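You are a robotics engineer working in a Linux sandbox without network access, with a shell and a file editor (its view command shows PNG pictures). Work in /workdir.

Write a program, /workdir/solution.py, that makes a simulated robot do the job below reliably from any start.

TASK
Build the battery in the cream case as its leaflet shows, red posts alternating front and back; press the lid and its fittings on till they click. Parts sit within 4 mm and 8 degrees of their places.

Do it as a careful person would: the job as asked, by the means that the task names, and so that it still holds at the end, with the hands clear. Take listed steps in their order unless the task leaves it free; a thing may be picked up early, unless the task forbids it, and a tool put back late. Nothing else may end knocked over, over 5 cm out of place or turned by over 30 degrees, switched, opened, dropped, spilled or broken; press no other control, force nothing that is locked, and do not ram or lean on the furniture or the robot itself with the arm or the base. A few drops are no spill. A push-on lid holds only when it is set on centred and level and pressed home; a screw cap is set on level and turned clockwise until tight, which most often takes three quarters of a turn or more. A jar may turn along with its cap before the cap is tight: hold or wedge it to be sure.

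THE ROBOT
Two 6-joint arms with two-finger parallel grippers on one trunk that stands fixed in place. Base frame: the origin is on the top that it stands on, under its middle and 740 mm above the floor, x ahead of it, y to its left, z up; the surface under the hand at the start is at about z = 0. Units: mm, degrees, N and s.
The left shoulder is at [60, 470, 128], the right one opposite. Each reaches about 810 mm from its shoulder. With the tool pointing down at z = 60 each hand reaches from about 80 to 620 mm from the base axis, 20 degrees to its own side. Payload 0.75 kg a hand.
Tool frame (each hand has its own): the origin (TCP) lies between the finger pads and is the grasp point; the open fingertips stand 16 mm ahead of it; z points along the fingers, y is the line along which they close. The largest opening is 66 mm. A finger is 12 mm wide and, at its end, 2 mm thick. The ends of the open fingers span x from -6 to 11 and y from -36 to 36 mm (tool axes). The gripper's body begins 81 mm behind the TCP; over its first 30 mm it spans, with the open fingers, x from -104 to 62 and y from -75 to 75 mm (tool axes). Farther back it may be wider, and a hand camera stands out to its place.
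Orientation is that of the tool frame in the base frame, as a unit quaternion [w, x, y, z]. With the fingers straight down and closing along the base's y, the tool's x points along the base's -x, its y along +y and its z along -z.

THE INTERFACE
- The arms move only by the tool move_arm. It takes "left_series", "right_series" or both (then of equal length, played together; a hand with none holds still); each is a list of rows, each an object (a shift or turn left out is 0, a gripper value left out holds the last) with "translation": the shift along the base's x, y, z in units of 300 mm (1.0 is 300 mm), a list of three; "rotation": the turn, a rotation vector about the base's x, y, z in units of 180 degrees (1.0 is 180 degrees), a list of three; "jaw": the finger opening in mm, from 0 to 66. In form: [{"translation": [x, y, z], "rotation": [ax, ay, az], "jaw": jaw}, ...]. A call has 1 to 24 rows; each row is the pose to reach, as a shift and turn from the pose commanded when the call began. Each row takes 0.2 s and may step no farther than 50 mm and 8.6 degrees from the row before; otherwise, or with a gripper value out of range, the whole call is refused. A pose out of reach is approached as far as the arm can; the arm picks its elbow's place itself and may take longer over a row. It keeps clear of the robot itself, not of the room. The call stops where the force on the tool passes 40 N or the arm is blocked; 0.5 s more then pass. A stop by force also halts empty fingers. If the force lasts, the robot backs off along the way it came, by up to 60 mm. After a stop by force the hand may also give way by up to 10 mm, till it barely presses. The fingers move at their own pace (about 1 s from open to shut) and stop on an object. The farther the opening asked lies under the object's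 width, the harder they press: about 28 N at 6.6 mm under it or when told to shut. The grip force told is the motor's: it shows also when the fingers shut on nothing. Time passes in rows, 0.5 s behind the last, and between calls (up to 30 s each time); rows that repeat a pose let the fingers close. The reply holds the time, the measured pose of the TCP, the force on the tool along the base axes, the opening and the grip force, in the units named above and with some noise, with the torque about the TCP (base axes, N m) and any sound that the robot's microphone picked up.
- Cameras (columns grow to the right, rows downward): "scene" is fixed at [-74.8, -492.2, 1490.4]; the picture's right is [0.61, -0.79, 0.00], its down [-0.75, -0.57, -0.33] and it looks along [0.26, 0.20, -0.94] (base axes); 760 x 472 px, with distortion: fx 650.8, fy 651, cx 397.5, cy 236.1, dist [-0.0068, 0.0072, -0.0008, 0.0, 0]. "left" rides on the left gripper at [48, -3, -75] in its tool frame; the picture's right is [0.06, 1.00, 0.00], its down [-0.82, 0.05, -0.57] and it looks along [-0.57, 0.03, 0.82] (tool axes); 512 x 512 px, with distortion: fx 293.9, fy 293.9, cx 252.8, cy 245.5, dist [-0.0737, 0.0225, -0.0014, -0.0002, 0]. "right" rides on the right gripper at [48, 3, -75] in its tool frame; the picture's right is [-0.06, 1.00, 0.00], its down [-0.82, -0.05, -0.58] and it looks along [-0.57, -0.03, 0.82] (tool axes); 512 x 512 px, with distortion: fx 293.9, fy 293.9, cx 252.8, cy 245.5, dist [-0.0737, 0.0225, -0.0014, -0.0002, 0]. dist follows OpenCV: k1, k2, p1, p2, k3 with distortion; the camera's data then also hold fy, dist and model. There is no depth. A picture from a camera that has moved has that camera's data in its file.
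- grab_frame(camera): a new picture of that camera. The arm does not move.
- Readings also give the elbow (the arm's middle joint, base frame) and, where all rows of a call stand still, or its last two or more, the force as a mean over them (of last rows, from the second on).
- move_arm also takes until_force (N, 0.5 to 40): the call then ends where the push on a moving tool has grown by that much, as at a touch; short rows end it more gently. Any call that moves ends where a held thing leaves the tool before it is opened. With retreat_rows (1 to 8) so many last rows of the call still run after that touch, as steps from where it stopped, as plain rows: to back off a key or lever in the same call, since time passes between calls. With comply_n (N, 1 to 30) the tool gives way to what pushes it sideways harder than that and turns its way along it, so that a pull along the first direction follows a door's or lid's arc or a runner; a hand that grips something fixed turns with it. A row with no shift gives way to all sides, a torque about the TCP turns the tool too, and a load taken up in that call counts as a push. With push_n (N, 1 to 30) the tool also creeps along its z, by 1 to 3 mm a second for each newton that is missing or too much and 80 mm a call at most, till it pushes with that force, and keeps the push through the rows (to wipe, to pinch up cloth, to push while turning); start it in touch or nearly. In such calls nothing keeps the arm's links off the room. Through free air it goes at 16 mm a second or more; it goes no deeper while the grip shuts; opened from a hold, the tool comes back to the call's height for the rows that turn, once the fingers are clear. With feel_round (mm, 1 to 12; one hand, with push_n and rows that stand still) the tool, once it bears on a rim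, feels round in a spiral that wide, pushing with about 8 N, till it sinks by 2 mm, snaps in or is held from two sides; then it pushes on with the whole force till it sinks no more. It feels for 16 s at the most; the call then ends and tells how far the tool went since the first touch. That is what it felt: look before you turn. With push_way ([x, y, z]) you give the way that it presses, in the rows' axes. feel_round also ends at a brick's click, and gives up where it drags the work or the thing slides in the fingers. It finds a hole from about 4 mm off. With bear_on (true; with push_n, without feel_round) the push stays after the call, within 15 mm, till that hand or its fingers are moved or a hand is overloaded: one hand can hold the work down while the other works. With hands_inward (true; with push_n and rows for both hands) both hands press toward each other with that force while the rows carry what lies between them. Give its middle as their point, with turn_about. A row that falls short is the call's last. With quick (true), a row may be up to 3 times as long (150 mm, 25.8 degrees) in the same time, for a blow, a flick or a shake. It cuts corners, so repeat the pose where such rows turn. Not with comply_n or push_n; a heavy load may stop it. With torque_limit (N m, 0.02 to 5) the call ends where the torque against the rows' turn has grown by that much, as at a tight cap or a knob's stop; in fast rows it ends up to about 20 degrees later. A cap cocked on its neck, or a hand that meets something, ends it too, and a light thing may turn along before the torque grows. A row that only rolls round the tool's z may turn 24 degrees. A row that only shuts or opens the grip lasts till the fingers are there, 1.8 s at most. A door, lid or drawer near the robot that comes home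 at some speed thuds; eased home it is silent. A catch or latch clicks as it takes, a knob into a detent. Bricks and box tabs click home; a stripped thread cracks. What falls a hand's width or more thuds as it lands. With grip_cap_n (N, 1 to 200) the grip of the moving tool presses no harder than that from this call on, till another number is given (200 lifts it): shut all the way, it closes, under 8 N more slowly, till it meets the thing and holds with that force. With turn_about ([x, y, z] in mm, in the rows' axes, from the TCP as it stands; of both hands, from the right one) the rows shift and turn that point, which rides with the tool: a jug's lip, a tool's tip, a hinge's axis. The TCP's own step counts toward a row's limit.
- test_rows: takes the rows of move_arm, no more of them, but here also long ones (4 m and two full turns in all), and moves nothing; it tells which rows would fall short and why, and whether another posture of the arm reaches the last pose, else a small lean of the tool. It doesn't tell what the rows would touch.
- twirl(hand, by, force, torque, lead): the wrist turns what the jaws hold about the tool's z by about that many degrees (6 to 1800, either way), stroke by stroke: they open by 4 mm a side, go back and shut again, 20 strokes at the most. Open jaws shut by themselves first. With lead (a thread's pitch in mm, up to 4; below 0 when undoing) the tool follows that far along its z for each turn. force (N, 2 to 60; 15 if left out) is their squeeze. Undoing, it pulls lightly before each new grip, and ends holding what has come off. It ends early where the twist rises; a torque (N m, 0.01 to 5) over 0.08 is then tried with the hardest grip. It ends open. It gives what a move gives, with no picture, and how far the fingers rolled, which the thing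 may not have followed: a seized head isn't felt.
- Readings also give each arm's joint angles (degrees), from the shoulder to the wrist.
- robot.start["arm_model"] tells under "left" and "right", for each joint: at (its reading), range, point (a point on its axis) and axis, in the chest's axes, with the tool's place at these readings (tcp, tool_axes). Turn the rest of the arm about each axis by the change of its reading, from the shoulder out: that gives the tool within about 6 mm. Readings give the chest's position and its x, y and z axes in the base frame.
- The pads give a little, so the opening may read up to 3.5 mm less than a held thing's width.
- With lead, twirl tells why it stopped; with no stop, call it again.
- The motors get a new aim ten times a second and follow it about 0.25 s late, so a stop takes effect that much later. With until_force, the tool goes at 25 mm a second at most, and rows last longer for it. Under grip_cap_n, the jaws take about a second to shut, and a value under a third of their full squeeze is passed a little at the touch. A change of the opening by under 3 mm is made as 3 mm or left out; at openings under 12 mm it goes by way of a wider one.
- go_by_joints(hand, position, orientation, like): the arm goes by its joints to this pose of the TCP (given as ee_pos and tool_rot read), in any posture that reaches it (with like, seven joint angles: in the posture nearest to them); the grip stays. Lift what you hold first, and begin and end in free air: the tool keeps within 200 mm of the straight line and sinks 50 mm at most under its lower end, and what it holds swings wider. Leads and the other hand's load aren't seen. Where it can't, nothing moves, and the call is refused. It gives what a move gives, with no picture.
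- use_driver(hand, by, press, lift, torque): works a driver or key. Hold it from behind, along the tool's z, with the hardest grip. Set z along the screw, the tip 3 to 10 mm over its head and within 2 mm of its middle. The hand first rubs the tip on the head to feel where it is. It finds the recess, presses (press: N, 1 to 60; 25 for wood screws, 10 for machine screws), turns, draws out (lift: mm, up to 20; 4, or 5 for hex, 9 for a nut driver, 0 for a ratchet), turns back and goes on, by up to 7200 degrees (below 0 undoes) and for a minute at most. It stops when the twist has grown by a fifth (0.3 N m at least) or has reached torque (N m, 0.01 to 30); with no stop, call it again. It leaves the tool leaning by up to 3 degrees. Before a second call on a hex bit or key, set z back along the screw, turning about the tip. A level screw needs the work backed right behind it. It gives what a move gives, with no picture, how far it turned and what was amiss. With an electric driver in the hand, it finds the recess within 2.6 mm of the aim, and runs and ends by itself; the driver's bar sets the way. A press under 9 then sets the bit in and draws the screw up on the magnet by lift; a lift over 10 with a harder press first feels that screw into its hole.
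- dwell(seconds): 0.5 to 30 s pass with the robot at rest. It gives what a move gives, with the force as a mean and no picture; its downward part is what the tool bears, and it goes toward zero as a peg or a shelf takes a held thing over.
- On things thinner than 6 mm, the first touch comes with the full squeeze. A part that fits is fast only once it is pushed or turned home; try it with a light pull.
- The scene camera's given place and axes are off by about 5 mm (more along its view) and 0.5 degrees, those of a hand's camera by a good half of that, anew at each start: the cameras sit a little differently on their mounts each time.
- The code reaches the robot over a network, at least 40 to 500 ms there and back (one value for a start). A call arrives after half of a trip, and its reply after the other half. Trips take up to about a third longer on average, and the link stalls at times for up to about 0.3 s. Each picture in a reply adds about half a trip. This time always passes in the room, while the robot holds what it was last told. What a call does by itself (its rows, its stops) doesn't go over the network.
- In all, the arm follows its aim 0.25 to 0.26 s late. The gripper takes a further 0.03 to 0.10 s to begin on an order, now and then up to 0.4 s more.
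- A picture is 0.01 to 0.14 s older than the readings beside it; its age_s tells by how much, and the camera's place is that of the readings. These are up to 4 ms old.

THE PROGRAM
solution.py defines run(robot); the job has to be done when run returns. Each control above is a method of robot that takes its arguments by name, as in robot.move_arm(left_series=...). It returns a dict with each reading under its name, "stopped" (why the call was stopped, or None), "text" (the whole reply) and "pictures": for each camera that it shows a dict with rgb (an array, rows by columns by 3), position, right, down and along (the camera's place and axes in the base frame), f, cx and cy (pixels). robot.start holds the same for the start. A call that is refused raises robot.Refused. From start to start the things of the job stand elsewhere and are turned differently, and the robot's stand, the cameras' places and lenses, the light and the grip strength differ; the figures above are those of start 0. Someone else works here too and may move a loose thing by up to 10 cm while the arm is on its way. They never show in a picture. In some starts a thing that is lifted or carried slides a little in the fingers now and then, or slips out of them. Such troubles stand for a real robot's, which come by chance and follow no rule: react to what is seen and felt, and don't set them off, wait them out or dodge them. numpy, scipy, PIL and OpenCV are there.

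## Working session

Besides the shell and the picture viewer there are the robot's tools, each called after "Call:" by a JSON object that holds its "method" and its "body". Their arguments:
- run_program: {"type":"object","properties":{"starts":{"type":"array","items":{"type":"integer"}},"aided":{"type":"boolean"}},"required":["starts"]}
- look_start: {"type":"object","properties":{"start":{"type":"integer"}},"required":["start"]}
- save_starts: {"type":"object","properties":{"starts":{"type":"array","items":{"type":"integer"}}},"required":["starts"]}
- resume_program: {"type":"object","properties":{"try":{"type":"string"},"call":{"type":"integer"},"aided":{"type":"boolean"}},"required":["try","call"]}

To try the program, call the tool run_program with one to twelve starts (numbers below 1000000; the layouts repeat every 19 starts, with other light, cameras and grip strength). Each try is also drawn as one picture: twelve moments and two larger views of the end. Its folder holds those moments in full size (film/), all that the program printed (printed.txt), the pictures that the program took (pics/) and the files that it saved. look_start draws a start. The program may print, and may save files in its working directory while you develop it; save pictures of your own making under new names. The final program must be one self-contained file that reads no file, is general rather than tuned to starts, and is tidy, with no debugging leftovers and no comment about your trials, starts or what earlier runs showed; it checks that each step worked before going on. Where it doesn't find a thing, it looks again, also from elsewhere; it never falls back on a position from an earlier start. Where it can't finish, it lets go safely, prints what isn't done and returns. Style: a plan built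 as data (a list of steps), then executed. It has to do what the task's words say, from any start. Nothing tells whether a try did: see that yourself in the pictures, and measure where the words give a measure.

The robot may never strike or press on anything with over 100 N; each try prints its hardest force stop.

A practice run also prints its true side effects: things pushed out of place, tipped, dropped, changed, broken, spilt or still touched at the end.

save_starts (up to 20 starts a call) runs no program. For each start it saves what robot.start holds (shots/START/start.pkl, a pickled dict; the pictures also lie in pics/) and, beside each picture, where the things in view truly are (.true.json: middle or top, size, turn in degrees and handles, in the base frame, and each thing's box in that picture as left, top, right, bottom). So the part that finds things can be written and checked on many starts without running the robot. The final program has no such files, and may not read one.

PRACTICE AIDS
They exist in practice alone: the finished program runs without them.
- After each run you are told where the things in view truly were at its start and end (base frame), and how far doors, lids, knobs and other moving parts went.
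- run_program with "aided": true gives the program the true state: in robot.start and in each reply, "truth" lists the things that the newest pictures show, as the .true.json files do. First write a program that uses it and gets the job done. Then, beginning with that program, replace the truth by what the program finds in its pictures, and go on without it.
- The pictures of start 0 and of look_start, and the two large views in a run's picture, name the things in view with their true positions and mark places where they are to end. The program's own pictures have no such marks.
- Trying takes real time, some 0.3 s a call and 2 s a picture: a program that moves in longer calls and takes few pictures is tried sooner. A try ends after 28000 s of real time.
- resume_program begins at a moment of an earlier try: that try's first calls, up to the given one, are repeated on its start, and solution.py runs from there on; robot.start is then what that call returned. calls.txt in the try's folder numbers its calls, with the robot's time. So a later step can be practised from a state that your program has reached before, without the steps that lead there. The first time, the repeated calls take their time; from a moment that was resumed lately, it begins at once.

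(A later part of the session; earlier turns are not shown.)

```bash
cd /workdir; ls dev dev/parts; wc -l dev/parts/*
```

```text
## context 5
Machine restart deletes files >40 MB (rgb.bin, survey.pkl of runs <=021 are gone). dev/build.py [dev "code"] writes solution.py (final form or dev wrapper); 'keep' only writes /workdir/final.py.
Elbow lands +-0.2 deg with any profile; j1/j5 land +-0.06/0.08 with dying dither (.6,-.6,.5,...,0). Reply quaternion is rounded (0.06 deg noise) -> picture q differs by up to .09.
Each click part gives exactly one 'snap'. 019_start14 failure = false 'case lost' + re-find 2 cells off. In-hand link pitch drifts by repeated refine.
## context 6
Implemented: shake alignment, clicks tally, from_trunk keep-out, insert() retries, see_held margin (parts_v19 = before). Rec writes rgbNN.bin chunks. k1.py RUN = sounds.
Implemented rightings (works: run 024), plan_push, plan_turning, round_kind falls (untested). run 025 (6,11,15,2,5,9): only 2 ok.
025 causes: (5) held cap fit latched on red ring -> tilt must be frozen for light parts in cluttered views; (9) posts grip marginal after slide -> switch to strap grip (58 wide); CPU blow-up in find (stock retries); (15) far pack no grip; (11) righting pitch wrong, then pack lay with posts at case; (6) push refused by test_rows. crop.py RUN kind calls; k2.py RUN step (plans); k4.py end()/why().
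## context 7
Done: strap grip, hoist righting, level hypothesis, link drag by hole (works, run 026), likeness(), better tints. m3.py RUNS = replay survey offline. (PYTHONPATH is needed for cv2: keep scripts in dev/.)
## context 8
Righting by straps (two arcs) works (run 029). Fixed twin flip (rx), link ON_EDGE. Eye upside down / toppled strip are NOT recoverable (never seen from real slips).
dev:
__pycache__
arm.py
build.py
crop.py
dims.py
e1.py
e2.py
e3.py
e4.py
e5.py
e81.py
e82.py
e83.py
e84.py
e85.py
e86.py
e87.py
e88.py
e9.py
ed.py
exp1.py
exp2.py
exp3.py
f1.py
f2.py
f3.py
f4.py
f5.py
f6.py
g1.py
g2.pkl
g2.py
g3.py
g4.py
g5.pkl
g5.py
g6.py
g7.py
g8.py
g9.py
geo.py
gt.py
h1.py
h10.py
h11.py
h12.py
h13.py
h14.py
h15.py
h16.py
h17.py
h2.py
h3.py
h4.py
h5.py
h6.py
h7.py
h8.py
h9.py
i1.py
i2.py
j1.py
j2.py
j3.py
j4.py
j5.py
k1.py
k2.py
k3.py
k4.py
k5.py
k6.py
k7.py
kin.py
lab.py
m1.py
m2.py
m3.py
m4.py
m5.py
mc.py
mont.py
n.sh
parts
parts_v19
parts_v25
parts_v28
pr1.py
r1.py
r10.py
r2.py
r3.py
r4.py
r5.py
r6.py
r7.py
r8.py
r9.py
rec.py
show.py
st.py
t1.py
t2.py
tr.py
util.py
vis.py
wrap.py
zoom.py

dev/parts:
p1_geometry.py
p2_vision.py
p3_arm.py
p4_shapes.py
p5_planning.py
p6_bench.py
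p6a_find.py
p7_hands.py
p8_scout.py
p9_job.py
   205 dev/parts/p1_geometry.py
   277 dev/parts/p2_vision.py
   214 dev/parts/p3_arm.py
    96 dev/parts/p4_shapes.py
   148 dev/parts/p5_planning.py
   144 dev/parts/p6_bench.py
   201 dev/parts/p6a_find.py
   459 dev/parts/p7_hands.py
   209 dev/parts/p8_scout.py
   265 dev/parts/p9_job.py
  2218 total
```

```bash
cd /workdir/dev; cat parts/p8*.py
```

```text
# ---------------------------------------------------------------- looking round

SIGHT = np.array([-np.sin(.19), 0, np.cos(.19)])  # in the tool's frame, the middle of the view past the fingers
LOOK_HEIGHT = 185


class Scout(Hands):
    """Finds the case, calibrates the arms on it and finds the loose parts."""

    def __init__(self, bench):
        super().__init__(bench)
        self.mats, self.rounds = {}, 0

    def viewpoint(self, arm, point, distance, R):
        """The tool's pose, with the axes R, from which its camera has a point in the clear; None where it is unsafe."""
        T = pose(R, point - R @ (distance * SIGHT + arm.model.eye[:3, 3]))
        if strain(arm, T) < 1.2 and apply(T, OPEN_HAND[:, :3])[:, 2].min() > LOOK_HEIGHT - 16:
            if room(OPEN_HAND, T, self.bench.fixtures).min() > 19:
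                return T
        return None

    def look_from(self, arm, T):
        self.travel(arm, T, 66)
        return arm.look()

    def survey_poses(self, arm, near=None):
        """Poses that show an arm's half of the bench, or what is near a point, in rows that fan out from its
        shoulder. The rows lie otherwise in each round."""
        poses, azimuths = [], range(-18, 110, 20) if arm.hand == 'right' else range(-30, -100, -22)
        for i, azimuth in enumerate(np.array(azimuths) + (7 * self.rounds + 10) % 20 - 10):
            for radius, lean in ((215, -24), (290, -6), (375, 2), (450, 14), (520, 28))[::(-1) ** i]:
                x, y, _ = SHOULDER[arm.hand] + rz(np.radians(azimuth)) @ (radius, 0, 0)
                T = pose(pointing(azimuth, lean), (x, y, 225))
                if strain(arm, T) < 2 and room(OPEN_HAND, T, self.bench.fixtures).min() > 19:
                    if near is None or np.linalg.norm((apply(T, (0, 0, 200)) - near)[:2]) < 210:
                        poses.append(T)
        return poses

    def seek_case(self):
        """Looks over the middle of the bench, then everywhere, till a picture shows the open case."""
        arm, case = self.bench.right, self.bench.case
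        for T in [pose(pointing(55, -4), (235, -215, 290))] + sorted(self.survey_poses(arm), key=lambda T: abs(T[1, 3] + 200) + abs(T[0, 3] - 230)):
            fit = find_case(self.look_from(arm, T))
            if fit.score > .68:
                return self.bench.put(case, place(*apply(fit.T, (0, 0, 92))[:2], 0, yaw_of(fit.T)))
        raise Trouble('the case is not to be seen')

    def telling_poses(self, arm, distances, count):
        """The poses from which the case tells most about an arm's errors, in a short round."""
        options, T = [], self.bench.case.T
        for yaw, lean, roll, distance in itertools.product(range(-165 + 11 * self.rounds % 30, 180, 30), (-18, 0, 20, 40, 55), (-22, 0, 22), distances):
            tool = self.viewpoint(arm, apply(T, (0, 0, 92)), distance, pointing(yaw, lean) @ rx(np.radians(roll)))
            if tool is not None:
                J = np.c_[arm.model.sensitivity(arm.model.joints(tool), T), -np.eye(6)[:, [0, 1, 5]]]
                options.append((tool, J, spread(.3 * (distance / 200) ** 2, .15 * distance / 200)))
        covariance, chosen = np.diag(np.r_[np.zeros(42), 25, 25, .01]), []
        covariance[:42, :42] = arm.model.covariance
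        while options and len(chosen) < count:
            tool, J, noise = options.pop(int(np.argmax([np.linalg.slogdet(J @ covariance @ J.T + noise)[1] - np.linalg.slogdet(noise)[1]
                                                        for _, J, noise in options])))
            covariance = covariance - covariance @ J.T @ np.linalg.solve(J @ covariance @ J.T + noise, J @ covariance)
            chosen.append(tool)
        tour, q = [], arm.q
        while chosen:
            tour.append(chosen.pop(int(np.argmin([abs(arm.model.joints(tool) - q).max() for tool in chosen]))))
            q = arm.model.joints(tour[-1])
        return tour

    def calibrate(self, arm, doubt, distances, count):
        """Fits an arm's errors to many views of the case, and gives those views; none where they disagree."""
        case, guess, sightings, views, agreed = self.bench.case, self.bench.case.T, {}, [], set()
        arm.model.forget()
        prior = arm.model.errors, arm.model.covariance

        def sight(view):
            view.T = arm.model.tool(view.q) @ arm.model.eye
            fit = sight_case(view, case.T)
            if fit.score < .6 or fit.count < 100:
                return agreed
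            fit = refine([view], case.shape, fit.T, carried(spread(20, 10), place(z=92)), widths=(1, 1))
            seen = inv(view.T) @ fit.T
            sightings[view] = view.q, seen, .3 * fit.covariance + carried(spread(.2, .05), inv(seen))
            case.T, misfits = arm.model.solve(prior, sightings.values(), guess, doubt)
            note('  sighting', round(fit.score, 2), misfits.round(0))
            return {view for view, misfit in zip(sightings, misfits) if misfit < 150}

        for T in self.telling_poses(arm, distances, count):
            views.append(self.look_from(arm, T))
            agreed = sight(views[-1])
            if len(views) > 5 and agreed.isdisjoint(views[-4:]):
                break
        for view in views:
            if view not in agreed:
                agreed = sight(view)
        if len(agreed) < .65 * count:
            arm.model.forget()
            self.rounds += 1
            return []
        return views

    def case_stayed(self):
        """Whether the case is where it was; if not, it is found anew."""
        before = self.bench.case.T
        self.seek_case()
        return min(np.linalg.norm(apply(inv(before) @ self.bench.case.T @ place(yaw=turn), (80, 0, 0)) - (80, 0, 0)) for turn in (0, 180)) < 3

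    def read_label(self, views):
        """Turns the case's frame so that its label is at the front, if need be after a look at both long sides."""
        arm, case = self.bench.right, self.bench.case
        for side in (-1, 1):
            if abs(label_side(views, case.T)) < .3:
                face, outward = apply(case.T, (0, 41 * side, 55)), side * case.T[:3, 1]
                tools = [self.viewpoint(arm, face, distance, pointing(yaw, lean))
                         for yaw in range(-180, 180, 20) for lean in (-30, -15, 0, 15, 30) for distance in (250, 320)]
                tools = sorted((T for T in tools if T is not None), key=lambda T: outward @ T[:3, :3] @ SIGHT)
                views = views + [self.look_from(arm, T) for T in tools[:4:3]]
        note('label', label_side(views, case.T))
        if label_side(views, case.T) < 0:
            case.T = case.T @ place(yaw=180)

    def prepare(self):
        bench, left, right = self.bench, self.bench.left, self.bench.right
        for arm in (left, right):
            arm.anchor(HOME[arm.hand])
        views = {}
        for _ in range(4):
            if not views.get(right):
                self.seek_case()
                views[right] = self.calibrate(right, spread((30, 30, .01), (.01, .01, 15)), (190, 250), 12)
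            if views[right]:
                views[left] = self.calibrate(left, spread(.05, .02), (250, 320, 400, 480), 10)
                views[left] += [self.look_from(left, T) for T in self.survey_poses(left) if views[left]]
                if not self.case_stayed():
                    views[right] = views[left] = []
                if views[left]:
                    break
        else:
            raise Trouble('the arms could not be calibrated on the case')
        views = views[right] + views[left] + [self.look_from(right, T) for T in self.survey_poses(right)]
        for view in views:
            model = (left if view.hand == 'left' else right).model
            view.T = model.tool(view.q) @ model.eye
        self.mats = {hand: mat_colour([view for view in views if view.hand == hand]) for hand in SHOULDER}
        self.read_label(views)
        self.take_stock(views, True)

    def look_round(self, near=None):
        """Takes stock anew near a point, or of the whole bench."""
        self.rounds += 1
        arms = [self.bench.left] * bool(near is None or near[1] > 0) + [self.bench.right]
        views = [self.look_from(arm, T) for arm in arms for T in self.survey_poses(arm, near)]
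        self.take_stock(views, near is None)

    def find_lost(self):
        """Looks for what is lost: where it last was, then all over the bench."""
        for part in self.bench.loose():
            if part.lost and part.T is not None:
                self.look_round(part.T[:3, 3])
        for _ in range(2):
            if any(part.lost for part in self.bench.loose()):
                self.look_round()

    def take_stock(self, views, whole):
        """Checks the loose parts that these pictures show, and looks in them for those that are lost."""
        bench, chart = self.bench, Chart(views, self.mats)
        if whole:
            bench.measure(chart)
        for part in bench.known():
            showing = chart.best_views(KINDS[part.kind], part.T, within=520)
            if part.on is None and len(showing) > 2:
                fit = bench.fit(part, part.T, showing, 2)
                if bench.likeness(part, fit.T, showing) > .42:
                    bench.put(part, fit.T)
                elif fit.count > 140:
                    note('stock: lost', part.kind, fit.score, fit.count)
                    bench.lose(part)
        for fallen in (False, True):
            for name, kind in KINDS.items():
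                missing = [part for part in bench.loose(name) if part.lost]
                if missing:
                    self.find(chart, missing, kind.falls if fallen else [UPRIGHT])
        if whole:
            bench.measure(chart)

    def find(self, chart, missing, rests):
        """Gives lost parts of one kind the places where the chart and the pictures' edges agree on such a part."""
        bench, kind = self.bench, KINDS[missing[0].kind]
        free = ~chart.covered(bench.obstacles(), 2) & (chart.floor[..., 1] < bench.tape + 150 * (kind is KINDS['pack']))
        options = heapq.merge(*(chart.candidates(kind, rest, free) for rest in rests), key=lambda option: -option[0])
        for merit, T in itertools.islice(options, 2 * len(missing) + 14):
            part, views, last = missing[0], chart.best_views(kind, T), missing[0].T
            if part.kind == 'case' and T[:3, 0] @ last[:3, 0] < 0:
                T = T @ place(yaw=180)
            if views and not bench.is_taken(part.kind, T):
                fits = []
                for twin in [UPRIGHT] + [twin for twin in kind.twins if tilt_of(T @ twin) < 120]:
                    bench.put(part, T @ twin)
                    fits.append(bench.fit(part, part.T, views, 6, .72 if part.kind == 'case' else .58))
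                bench.lose(part)
                fit, part.T = max(fits, key=lambda fit: fit.evidence), last
                score = bench.likeness(part, fit.T, views)
                note('   find', part.kind, round(merit, 2), round(score, 2), fit.count, tw(fit.T))
                if score + .35 * merit > .69 and not bench.is_taken(part.kind, fit.T):
                    bench.put(missing.pop(0), fit.T)
                    free &= ~chart.covered([part.solid], 2)
                    if not missing:
                        return
```

```bash
cd /workdir/dev; cat parts/p7*.py
```

```text
# ---------------------------------------------------------------- picking and seating

HOME = {'left': pose(pointing(-20), (300, 400, 300)), 'right': pose(pointing(15), (330, -400, 270))}
CLEAR_HEIGHT = 165


class Slipped(Trouble):
    """The held part has left the fingers."""


class Plan:
    """A grip for a part: by which arm, the tool's pose in the part's frame, and what speaks against it.
    A fallen pack is taken by another hold at first, and turns between the pads from that."""

    def __init__(self, arm, grip, hold, cost):
        self.arm, self.grip, self.hold, self.first, self.cost = arm, grip, hold, hold, cost

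    @property
    def rights(self):
        return self.first is not self.hold

    def arcs(self, T):
        """The joint angles by which the pack that lies at T is tipped up on its foot, and those that swing it upright."""
        first, last = self.first @ pose(p=PADS), self.hold @ pose(p=PADS)
        tools = [tipped(T, np.interp(share, (0, 1), (tilt_of(T), 20)), -2 * share) @ between(first, last, share) @ pose(p=-PADS)
                 for share in np.linspace(0, 1, 15)[1:]]
        return [self.arm.model.joints(tool) for tool in tools], self.arm.straight(tools[-1], tipped(T) @ self.hold, 9)


class Hands:
    """Moves parts about without touching anything else."""

    def __init__(self, bench):
        self.bench = bench
        self.held = self.plan = self.origin = self.in_hand = None
        self.held_score = 0.

    def load_of(self, arm):
        return (self.held.kind, self.in_hand) if self.held and self.plan.arm is arm else ()

    def moving_points(self, width, kind=None, in_hand=None):
        points = hand_points(width)
        if kind is not None:
            load = apply(in_hand, KINDS[kind].points)
            points = np.vstack([points, np.c_[load, np.full(len(load), 4)]])
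        return points

    def least_room(self, arm, path, points, obstacles):
        return min(min(room(points, arm.model.tool(q), obstacles).min(), arm.elbow_room(q)) for q in path)

    def is_free(self, arm, path, points, obstacles):
        return self.least_room(arm, path, points, obstacles) > 0

    def travel_height(self, kind=None, in_hand=None):
        return CLEAR_HEIGHT + (16 if kind is None else max(np.linalg.norm(in_hand[:3, 3]) - 25 * (kind == 'pack'), 16))

    def raised(self, arm, T, height):
        """The pose lifted to a height and, where that is out of reach or near a wall, shifted into the arm's easy range."""
        up = shifted(T, z=max(height - T[2, 3], 0))
        outward = (up[:3, 3] - SHOULDER[arm.hand]) * (1, 1, 0)
        radius = np.linalg.norm(outward)
        for far in range(0, 210, 15):
            for turn in (180, 0, 50, -50, 130, -130, 90, -90)[:1 + 7 * bool(far)]:
                goal = shifted(up, *rz(np.radians(turn)) @ outward * far / radius)
                if np.hypot(*(goal[:3, 3] - SHOULDER[arm.hand])[:2]) > 205:
                    q = arm.model.joints(goal)
                    if q[2] > np.radians(57) and arm.elbow_room(q) > 8 and room(OPEN_HAND, goal, self.bench.fixtures).min() > 6:
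                        return goal
        return up

    def travel(self, arm, T, jaw=None):
        """Goes through free air to T: directly, by a higher way or by way of the arm's home."""
        other = self.bench.other(arm)
        if apart(other.tool, HOME[other.hand])[0] > 40:
            self.park(other)
        load = self.load_of(arm)
        points, obstacles = self.moving_points(max(arm.width, jaw or 0), *load), self.bench.obstacles(self.held)
        goal, home = arm.model.joints(T), arm.model.joints(HOME[arm.hand])
        high = [arm.model.joints(self.raised(arm, A, max(arm.tool[2, 3], T[2, 3]) + 50)) for A in (arm.tool, T)]
        middle = [np.r_[(arm.q[0] + goal[0]) / 2, home[1:5], q[5]] for q in (arm.q, goal)]
        best = None
        for stops in ([], high, middle, [high[0], *middle, high[1]], [high[0], np.r_[home[:5], arm.q[5]], np.r_[home[:5], goal[5]], high[1]]):
            stops = [arm.q, *stops, goal]
            path = [q for a, b in zip(stops, stops[1:]) for q in arm.split(a, b)]
            least = self.least_room(arm, path, points, obstacles)
            if best is None or least > best[0]:
                best = least, path
            if least > min(5, self.least_room(arm, [arm.q, goal], points, obstacles) - 1):
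                break
        arrived = best[0] > -4 and arm.follow(best[1], jaw)
        if load:
            self.check_held()
        if not arrived:
            note('  travel', best[0], arm.reply['text'][-300:])
            raise Trouble('no free way for the %s arm' % arm.hand)

    def rise(self, arm, straight=35):
        """Lifts the hand, and what it holds, straight up and then out of the way."""
        load = self.load_of(arm)
        height = self.travel_height(*load)
        clear = min(arm.tool[2, 3] + straight, height)
        for _ in range(5):
            if arm.tool[2, 3] < height - 15:
                up = shifted(arm.tool, z=max(clear - arm.tool[2, 3], 0))
                arm.follow(arm.straight(arm.tool, up, 15) + arm.straight(up, self.raised(arm, up, height)))
            if load:
                self.check_held()
        if arm.tool[2, 3] < height - 30:
            raise Trouble('the %s hand is stuck' % arm.hand)
        if arm.adrift:
            before = arm.tool
            arm.anchor(forward(arm.hand, arm.aim))
            note('  anchor jump', tw(inv(before) @ arm.tool), arm.reply['time'])

    def park(self, arm):
        self.rise(arm)
        points = self.moving_points(arm.width)
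        goal = arm.model.joints(HOME[arm.hand])
        path = arm.split(arm.q, goal)
        if not self.is_free(arm, path, points, self.bench.obstacles()):
            path = arm.split(arm.q, np.r_[goal[:5], arm.q[5]])
            path += arm.split(path[-1], goal)
        arm.follow(path)

    def stance(self, arm, T, width, obstacles):
        """What speaks against having the tool at T: a strained posture or little room."""
        cost = strain(arm, T)
        if np.isfinite(cost):
            points = hand_points(width)
            left = room(points, T, obstacles)
            cost += np.inf if min(left.min(), from_trunk(T)) < 0 else (1 - left[points[:, 2] < -5].min() / 12).clip(0) ** 2 * 2
            cost += max(17 - from_trunk(T), 0) / 5
        return cost + strain(arm, shifted(T, z=35)) / 3 if np.isfinite(cost) else cost

    def way_in(self, arm, T, height, gap=35):
        up = backed(T, gap)
        top = self.raised(arm, up, height)
        return top, arm.straight(top, up, 25), arm.straight(up, T, 12)

    def grips(self, arm, part, grips, rest=UPRIGHT):
        """All grips that this arm could take of a part where it lies so as to set it down resting thus, the best first."""
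        obstacles, plans = self.bench.obstacles(part), []
        for grip in grips:
            for hold, cost in (item for item in grip.holds if min(tilt_of(rest @ item[0]), tilt_of(part.T @ item[0])) > 125):
                cost += self.stance(arm, part.T @ hold, grip.opening + 2, obstacles)
                cost += sum(np.allclose(hold, tried) for tried in part.tried) / 2
                if np.isfinite(cost):
                    plans.append(Plan(arm, grip, hold, cost + .1 * abs(arm.model.joints(part.T @ hold)[5] - arm.q[5])))
        return sorted(plans, key=lambda plan: plan.cost)

    def can_go(self, arm, T, width, kind, in_hand, obstacles, gap=35):
        """Whether the way down to T and back is free, with and without the part."""
        top, upper, lower = self.way_in(arm, T, self.travel_height(kind, in_hand), gap)
        return (np.isfinite(strain(arm, top))
                and self.is_free(arm, lower, hand_points(width), obstacles)
                and self.is_free(arm, [arm.model.joints(top)] + upper, self.moving_points(width, kind, in_hand), obstacles)
                and (from_trunk(T) > 20 or arm.allows(arm.split(arm.q, upper[0]) + upper + lower)))

    def seatings(self, arm, part, in_hand, width, step):
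        """The turns in which a held part could go to its seat, the best first. With a pack, the fingertips dip into its cell."""
        base, dip, found = self.bench.base(step), 14 * (part.kind == 'pack'), []
        obstacles = [(shape, shifted(T, z=-dip * (shape is base.shape)), span) for shape, T, span in self.bench.obstacles(part)]
        for turn in KINDS[part.kind].turns:
            seat = step.seat @ place(yaw=turn)
            T = base.T @ seat @ inv(in_hand)
            cost = self.stance(arm, T, min(width + 7, 62), obstacles) + strain(arm, shifted(T, z=step.depth + 10)) / 3
            if np.isfinite(cost):
                under_camera = apply(inv(base.T) @ T, (65, 0, 0))
                found.append((cost + max(abs(under_camera[0]) - 70, 0) / 25 + max(abs(under_camera[1]) - 40, 0) / 50, seat))
        return sorted(found, key=lambda item: item[0])

    def plan_for_seat(self, part, step):
        """The best grip by which the right arm can both lift the part and seat it."""
        arm, options = self.bench.right, []
        for plan in self.grips(arm, part, KINDS[part.kind].grips)[:12]:
            for cost, seat in self.seatings(arm, part, inv(plan.hold), plan.grip.width, step)[:1]:
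                options.append((plan.cost + cost, plan, seat))
        for _, plan, seat in sorted(options, key=lambda item: item[0]):
            if self.can_go(arm, part.T @ plan.hold, plan.grip.opening, part.kind, inv(plan.hold), self.bench.obstacles(part)):
                return plan
        return None

    def see_held(self, arm, view, mm=.7, degrees=.8, margin=.06):
        """Finds the held part between the fingers anew; it may have slid or turned there. A new pose has to
        fit the picture better than the known one by the margin. A small part's turn is judged only where no
        margin is needed, before a plain background."""
        self.check_held()
        shape, guess, pads = self.held.shape, arm.tool @ self.in_hand, inv(self.in_hand) @ pose(p=PADS)
        others, turns = self.bench.neighbours(guess, [view], self.held), arm.load or not margin
        known = refine([view], shape, guess, spread(.03, .03), others, widths=(1,))
        fit = refine([view], shape, guess, carried(spread(mm, degrees if turns else .2), pads), others)
        good = max(.5, self.held_score - .12)
        for pitch in (0, -14, 14, -28, 28) if self.held.kind == 'pack' else (0,):
            if fit.score < good:
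                start = guess @ pads @ pose(ry(np.radians(pitch))) @ inv(pads)
                wider = locate([view], shape, start, carried(spread((4, 1, 5), (2, 7, 2) if turns else .2), pads), others, good + .05)
                fit = wider if wider.score > fit.score + .08 else fit
        if fit.score > max(.3, known.score + margin):
            note('  held %.2f -> %.2f' % (known.score, fit.score), tw(inv(arm.tool) @ fit.T @ inv(self.in_hand)))
            self.in_hand, self.held_score = inv(arm.tool) @ fit.T, fit.score
        self.held.T = arm.tool @ self.in_hand
        return fit

    def landings(self, arm, part, in_hand, width, count=24, rest=UPRIGHT):
        """Poses on bare mat, within the reach of this arm and the right one, in which the part could be set down."""
        kind, obstacles = KINDS[part.kind], self.bench.obstacles(part)
        radius = np.hypot(*apply(rest, kind.points)[:, :2].T).max()
        ring = np.array([(r * np.cos(a), r * np.sin(a), 8, 14) for r in (0, radius) for a in np.arange(0, 6.2, .4)])
        spots = self.bench.spots[(self.bench.spots[:, 2] > radius + 5) & (self.bench.spots[:, 1] < self.bench.tape), :2]
        awkward = np.max([abs(np.hypot(*(spots - SHOULDER[hand][:2]).T) - 350) for hand in (arm.hand, 'right')], 0)
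        awkward += .15 * np.hypot(*(spots - part.T[:2, 3]).T)
        chosen, found, parts = [], [], [other.solid for other in self.bench.known(part)]
        for spot in spots[np.argsort(awkward)]:
            if len(chosen) < count and all(np.hypot(*(spot - other)) > 30 for other in chosen) and room(ring, place(*spot), parts).min() > 0:
                chosen.append(spot)
                poses = [place(*spot, 0, yaw) @ rest for yaw in range(0, 360, 30)]
                costs = [self.stance(arm, T @ inv(in_hand), width, obstacles) for T in poses]
                found += [(costs[i], poses[i]) for i in np.argsort(costs)[:1 if kind.round and rest is UPRIGHT else 12]]
        return sorted((item for item in found if np.isfinite(item[0])), key=lambda item: item[0])

    def rightings(self, arm, part):
        """The ways to take a fallen pack by its straps from above and tip it upright."""
        lies, obstacles, found = part.T, self.bench.obstacles(part), []
        part.T = upright = tipped(lies)
        plans, part.T = self.grips(arm, part, KINDS['pack'].grips), lies
        for plan in plans:
            turns = [(upright @ plan.hold)[:3, :3] @ ry(np.radians(lean)) for lean in range(-40, 41, 10)]
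            tools = [pose(R, apply(lies, (0, 0, 85)) - R @ PADS) for R in turns]
            costs = [self.stance(arm, T, 68, obstacles) + (180 - tilt_of(T)) ** 2 / 400 + max(112 - tilt_of(inv(lies) @ T), 0) ** 2 / 50
                     if tilt_of(inv(lies) @ T) > 88 else np.inf for T in tools]
            T = tools[np.argmin(costs)]
            plan.first, plan.cost = inv(lies) @ T, plan.cost + min(costs)
            if (np.isfinite(plan.cost) and self.can_go(arm, T, 66, None, None, obstacles)
                    and all(self.is_free(arm, arc, OPEN_HAND, obstacles) for arc in plan.arcs(lies))):
                found.append(plan)
        return found

    def takings(self, part, rest=UPRIGHT):
        """All ways in which either arm could take a part, the best first."""
        kind = KINDS[part.kind]
        plans = [plan for arm in (self.bench.right, self.bench.left)
                 for plan in (self.rightings(arm, part) if part.on_face else self.grips(arm, part, kind.grips + kind.spare_grips, rest))]
        return sorted(plans, key=lambda plan: plan.cost)

    def plan_relay(self, part, step, away_from=None, rest=UPRIGHT):
        """A grip by either arm and a landing where the right arm can take the part, and for a step to its seat."""
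        kind, origin, obstacles = KINDS[part.kind], part.T, self.bench.obstacles(part)
        grips, go_on = (kind.grips, self.plan_for_seat) if rest is UPRIGHT else (kind.spare_grips, self.plan_relay)
        for plan in self.takings(part, rest)[:30]:
            def free(T):
                return self.can_go(plan.arm, T @ plan.hold, plan.grip.opening, part.kind, inv(plan.hold), obstacles)
            options = []
            if free(tipped(origin) if plan.rights else origin):
                for cost, part.T in self.landings(plan.arm, part, inv(plan.hold), plan.grip.opening + 2, rest=rest)[:60]:
                    cost += 0 if away_from is None else 1e3 / np.linalg.norm(part.middle - away_from.middle)
                    options += [(cost + after.cost, part.T) for after in self.grips(self.bench.right, part, grips)[:1]]
            for _, part.T in sorted(options, key=lambda item: item[0])[:8]:
                if free(part.T) and (step is None or go_on(part, step)):
                    landing, part.T = part.T, origin
                    return functools.partial(self.relay, part, plan, landing)
            part.T = origin
        return None

    def plan_turning(self, part, step):
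        """A relay of a small fallen part, still on its side, to where it can be stood up."""
        falls = KINDS[part.kind].falls
        return self.plan_relay(part, step, rest=falls[0]) if len(falls) == 1 and tilt_of(part.T) > 45 else None

    def slides(self, part):
        """The rows of poses by which a fallen pack could slide freely to a bare place, the shortest first."""
        origin, others, body = part.T, self.bench.obstacles(part)[1:], np.c_[KINDS['pack'].points, np.full(len(KINDS['pack'].points), 4)]
        flat = place(yaw=yaw_of(tipped(origin))) @ lying(ry, -90 * np.sign(origin[2, 0]), 11.5, 52)
        middle, least = part.middle, room(body, origin, others).clip(None, 0) - 1
        moves = itertools.product((0, 35, 65, 100, 140), range(0, 360, 30), (0, -35, 35, -70, 70))
        for far, way, turn in sorted((move for move in moves if move[0] or not move[1]), key=lambda move: move[0] + abs(move[2]))[1:]:
            goal = place(*(middle + rz(np.radians(way)) @ (far, 0, 0))[:2], 0, turn) @ flat
            poses = [between(origin, goal, share) for share in np.linspace(0, 1, (far + abs(turn)) // 10 + 1)[1:]]
            swept = np.vstack([apply(T, body[:, :3]) for T in (poses[::-3] if middle[2] < 16 else poses[-1:])])
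            swept = swept[part.shape.distance(apply(inv(origin), swept)) > 12]
            if all((room(body, T, others) > least).all() for T in poses[::-1]) and self.bench.is_bare(swept):
                yield poses

    def plan_tow(self, part, step):
        """A grip at its posts by which a fallen pack is slid to where it can be stood up."""
        origin, others, options = part.T, self.bench.obstacles(part), []
        plans = [plan for arm in (self.bench.right, self.bench.left) for plan in self.grips(arm, part, TOWING * bool(part.on_face), origin)[:10]
                 if self.can_go(arm, origin @ plan.hold, plan.grip.opening, None, None, others)]
        for poses in self.slides(part) if plans else ():
            part.T = poses[-1]
            after, part.T = self.takings(part), origin
            costs = [plan.cost + self.stance(plan.arm, poses[-1] @ plan.hold, plan.grip.opening, others) for plan in plans if after]
            for cost, plan in sorted(zip(costs, plans), key=lambda item: item[0])[:3]:
                path, width = [plan.arm.model.joints(T @ plan.hold) for T in poses], plan.grip.opening
                if (np.isfinite(cost) and self.is_free(plan.arm, path, hand_points(width), others)
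                        and self.can_go(plan.arm, poses[-1] @ plan.hold, width, None, None, others)):
                    options.append((cost + after[0].cost + len(poses) / 4, plan, poses))
                    break
            if len(options) == 6:
                break
        return functools.partial(self.tow, part, *min(options, key=lambda item: item[0])[1:]) if options else None

    def strokes(self, part, way, far):
        """The pairs of poses between which the shut fingers could slide a part that far, the best first. A link is
        drawn by a corner of the fingertips in its leading hole; other parts are pushed from behind."""
        arm, hand, others, found = self.bench.right, hand_points(0), self.bench.obstacles(part), []
        x, y, _ = part.middle + way * ((apply(part.T, KINDS[part.kind].points) - part.middle) @ way).min() - 9 * way
        hole = apply(part.T, (np.copysign(14, part.T[:3, 0] @ (way + (.1, 0, 0))), 0, 8))
        for yaw, lean, roll in itertools.product(range(0, 360, 15), (-35, -22, 0, 22, 35), range(-30, 31, 15)):
            R = pointing(yaw_of(part.T) + yaw, lean) @ rx(np.radians(roll))
            if part.kind == 'link':
                A = pose(R, hole - R @ (TIPS - (3 * np.sign(R[2, 0]), 0, 0)))
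            else:
                A = pose(R, (x, y, 3 + abs(R[2, :2]) @ (5.75, 2)) - R @ TIPS)
                while room(hand, A, [part.solid]).min() < 2:
                    A = shifted(A, *-3 * way)
            B, cost = shifted(A, *way * (far + 5)), self.stance(arm, A, 0, others) + 9 * (part.kind == 'link' and not lean)
            if np.isfinite(cost):
                found.append((cost + self.stance(arm, B, 0, others) + (abs(lean) + abs(roll)) / 30, A, B))
        return [(A, B) for cost, A, B in sorted(found, key=lambda item: item[0]) if np.isfinite(cost)]

    def plan_push(self, part, step):
        """A stroke of the shut fingers that slides a part out of a corner without setting it rolling."""
        arm, origin, others, options = self.bench.right, part.T, self.bench.obstacles(part), []
        body = np.c_[KINDS[step.kind].points, np.full(len(KINDS[step.kind].points), 1.5)]
        axes = origin[:3, 2 * (KINDS[part.kind].round and tilt_of(origin) > 45):3].T
        for way in (side * np.r_[axis[:2], 0] / np.hypot(*axis[:2]) for axis in axes if abs(axis[2]) < .6 for side in (-1, 1)):
            for far in (30, 45, 60):
                part.T = shifted(origin, *way * far)
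                after, part.T = self.takings(part), origin
                if after and all(room(body, shifted(origin, *way * mm + (0, 0, 5)), others).min() > 0 for mm in range(12, far + 8, 5)):
                    options.append((after[0].cost + far / 30, way, far))
        for _, way, far in sorted(options, key=lambda item: item[0]):
            for A, B in self.strokes(part, way, far)[:10]:
                if self.is_free(arm, arm.straight(A, B, 10), hand_points(0), others) and all(self.can_go(arm, T, 0, None, None, others) for T in (A, B)):
                    return functools.partial(self.push, part, A, B)
        return None

    def plan_clearing(self, part, step):
        """A relay of the loose neighbour that keeps the fingers from this part."""
        for other in sorted(self.bench.loose(), key=lambda other: np.inf if other.lost else np.linalg.norm(other.middle - part.middle))[1:5]:
            if other is not self.bench.case and not other.lost:
                other.lost = True
                helps = any(planner(part, step) for planner in (self.plan_for_seat, self.plan_relay, self.plan_tow, self.plan_push))
                other.lost = False
                relay = helps and self.plan_relay(other, None, part)
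                if relay:
                    return relay
        return None

    def reach(self, part, plan):
        """Brings the open fingers down round a part, looking on the way where it is."""
        arm, views = plan.arm, []
        part.tried.append(plan.hold)
        top, upper, lower = self.way_in(arm, part.T @ plan.first, self.travel_height())
        self.travel(arm, top, plan.grip.opening)
        if not arm.allows(upper + lower):
            part.tried += [plan.hold] * 9
            raise Trouble('the %s arm cannot get down to the %s' % (arm.hand, part.kind))
        for mm, gap, pace in ((5, 39.5, 30), (2, 1.5, 12)):
            views.append(arm.look())
            self.bench.confirm(part, views, mm)
            T = part.T @ shifted(plan.first, z=5 * part.on_face)
            if gap < 20:
                arm.settle(backed(T, 20), PADS, 1.6, 3)
            if not arm.line(backed(T, gap), pace) or (arm.tool[2, 3] > T[2, 3] + gap + 6 and arm.reply[arm.hand + '_wrist_force'][2] > 12):
                raise Trouble('something is in the way of the fingers')
        arm.settle(part.T @ plan.first, PADS)
        self.bench.confirm(part, views[1:] * bool(part.on_face) + [arm.look()], 1.5)

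    def pick(self, part, plan):
        arm, grip = plan.arm, plan.grip
        self.reach(part, plan)
        self.in_hand = inv(arm.tool) @ part.T
        width = arm.jaws(0, 11 if plan.rights else 200)
        if not .82 * grip.width - 1.5 < width < grip.width + 2.5:
            arm.jaws(grip.opening)
            self.bench.lose(part)
            raise Trouble('the fingers shut to %.0f mm on the %s' % (width, part.kind))
        self.held, self.plan, self.origin = part, plan, part.T
        for arc in plan.arcs(part.T) if plan.rights else ():
            arm.follow(arc, free=False)
            self.in_hand = inv(plan.hold)
            self.check_held()
            arm.look(2) #dev
            arm.jaws(0)
        self.in_hand[1, 3], self.held_score, arm.load = inv(plan.hold)[1, 3], 0., KINDS[part.kind].load
        self.rise(arm)
        self.see_held(arm, arm.look(2), 1.2, (2, 2 if arm.load else .8, 2), 0)

    def check_held(self):
        part, arm = self.held, self.plan.arm
        if 'left the tool' in arm.reply['text']:
            arm.send([arm.aim] * 6, 0)
        if arm.width < .6 * self.plan.grip.width:
            part.T, part.lost, self.held, arm.load = arm.tool @ self.in_hand, True, None, 0.
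            raise Slipped('the %s slipped out of the fingers' % part.kind)

    def release(self, arm, width):
        self.held.T = arm.tool @ self.in_hand
        self.held, arm.load = None, 0.
        arm.jaws(width)
        self.rise(arm)

    def set_down(self, landing):
        arm, part = self.plan.arm, self.held
        self.travel(arm, self.way_in(arm, landing @ inv(self.in_hand), self.travel_height(part.kind, self.in_hand))[0])
        for gap in (15, -1.5):
            self.see_held(arm, arm.look(2))
            arm.line(shifted(landing @ inv(self.in_hand), z=gap), 25 if gap > 0 else 6, free=gap > 0)
        self.release(arm, self.plan.grip.opening)
        self.bench.confirm(part, [arm.look()], 3)

    def relay(self, part, plan, landing):
        note('  relay', part.kind, tw(part.T), plan.arm.hand, plan.grip.width, round(tilt_of(plan.hold)), tw(landing))
        self.pick(part, plan)
        self.set_down(landing)

    def tow(self, part, plan, poses):
        arm = plan.arm
        note('  tow', tw(part.T), arm.hand, plan.grip.width, round(tilt_of(plan.hold)), round(tilt_of(part.T @ plan.hold)), tw(poses[-1]))
        self.reach(part, plan)
        arm.jaws(0)
        arm.follow([arm.model.joints(shifted(T @ plan.hold, z=1)) for T in poses], free=False)
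        arm.look() #dev
        part.T = arm.tool @ inv(plan.hold)
        arm.jaws(plan.grip.opening)
        self.rise(arm)
        self.bench.confirm(part, [arm.look()], 9)

    def push(self, part, A, B):
        arm = self.bench.right
        note('  push', part.kind, tw(part.T), A[:3, 3], B[:3, 3], tilt_of(A))
        self.travel(arm, self.way_in(arm, A, self.travel_height())[0], 40)
        before = part.T
        self.bench.confirm(part, [arm.look()], 3)
        A, B = (shifted(T, *(part.T - before)[:2, 3]) for T in (A, B))
        arm.jaws(0)
        for T in (backed(A, 35), shifted(A, z=6)):
            if not arm.line(T, 15):
                raise Trouble('something is in the way of the fingers')
            arm.settle(T, TIPS)
        arm.sink(TIPS, 6)
        arm.look() #dev
        arm.line(B, 6, free=False)
        arm.look() #dev
        self.rise(arm)
        arm.jaws(40)
        part.T = shifted(part.T, *.85 * (B - A)[:2, 3])
        self.bench.confirm(part, [arm.look()], 9)

    def put_back(self):
        """Sets the held part down where it stood or, if that was no firm stand, on a bare spot."""
        arm, width = self.plan.arm, self.plan.grip.opening + 2
        self.rise(arm)
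        if tilt_of(self.origin) < 3 and np.isfinite(self.stance(arm, self.origin @ inv(self.in_hand), width, self.bench.obstacles(self.held))):
            return self.set_down(self.origin)
        self.set_down((self.landings(arm, self.held, self.in_hand, width, 8) + [(0, self.origin)])[0][1])
```

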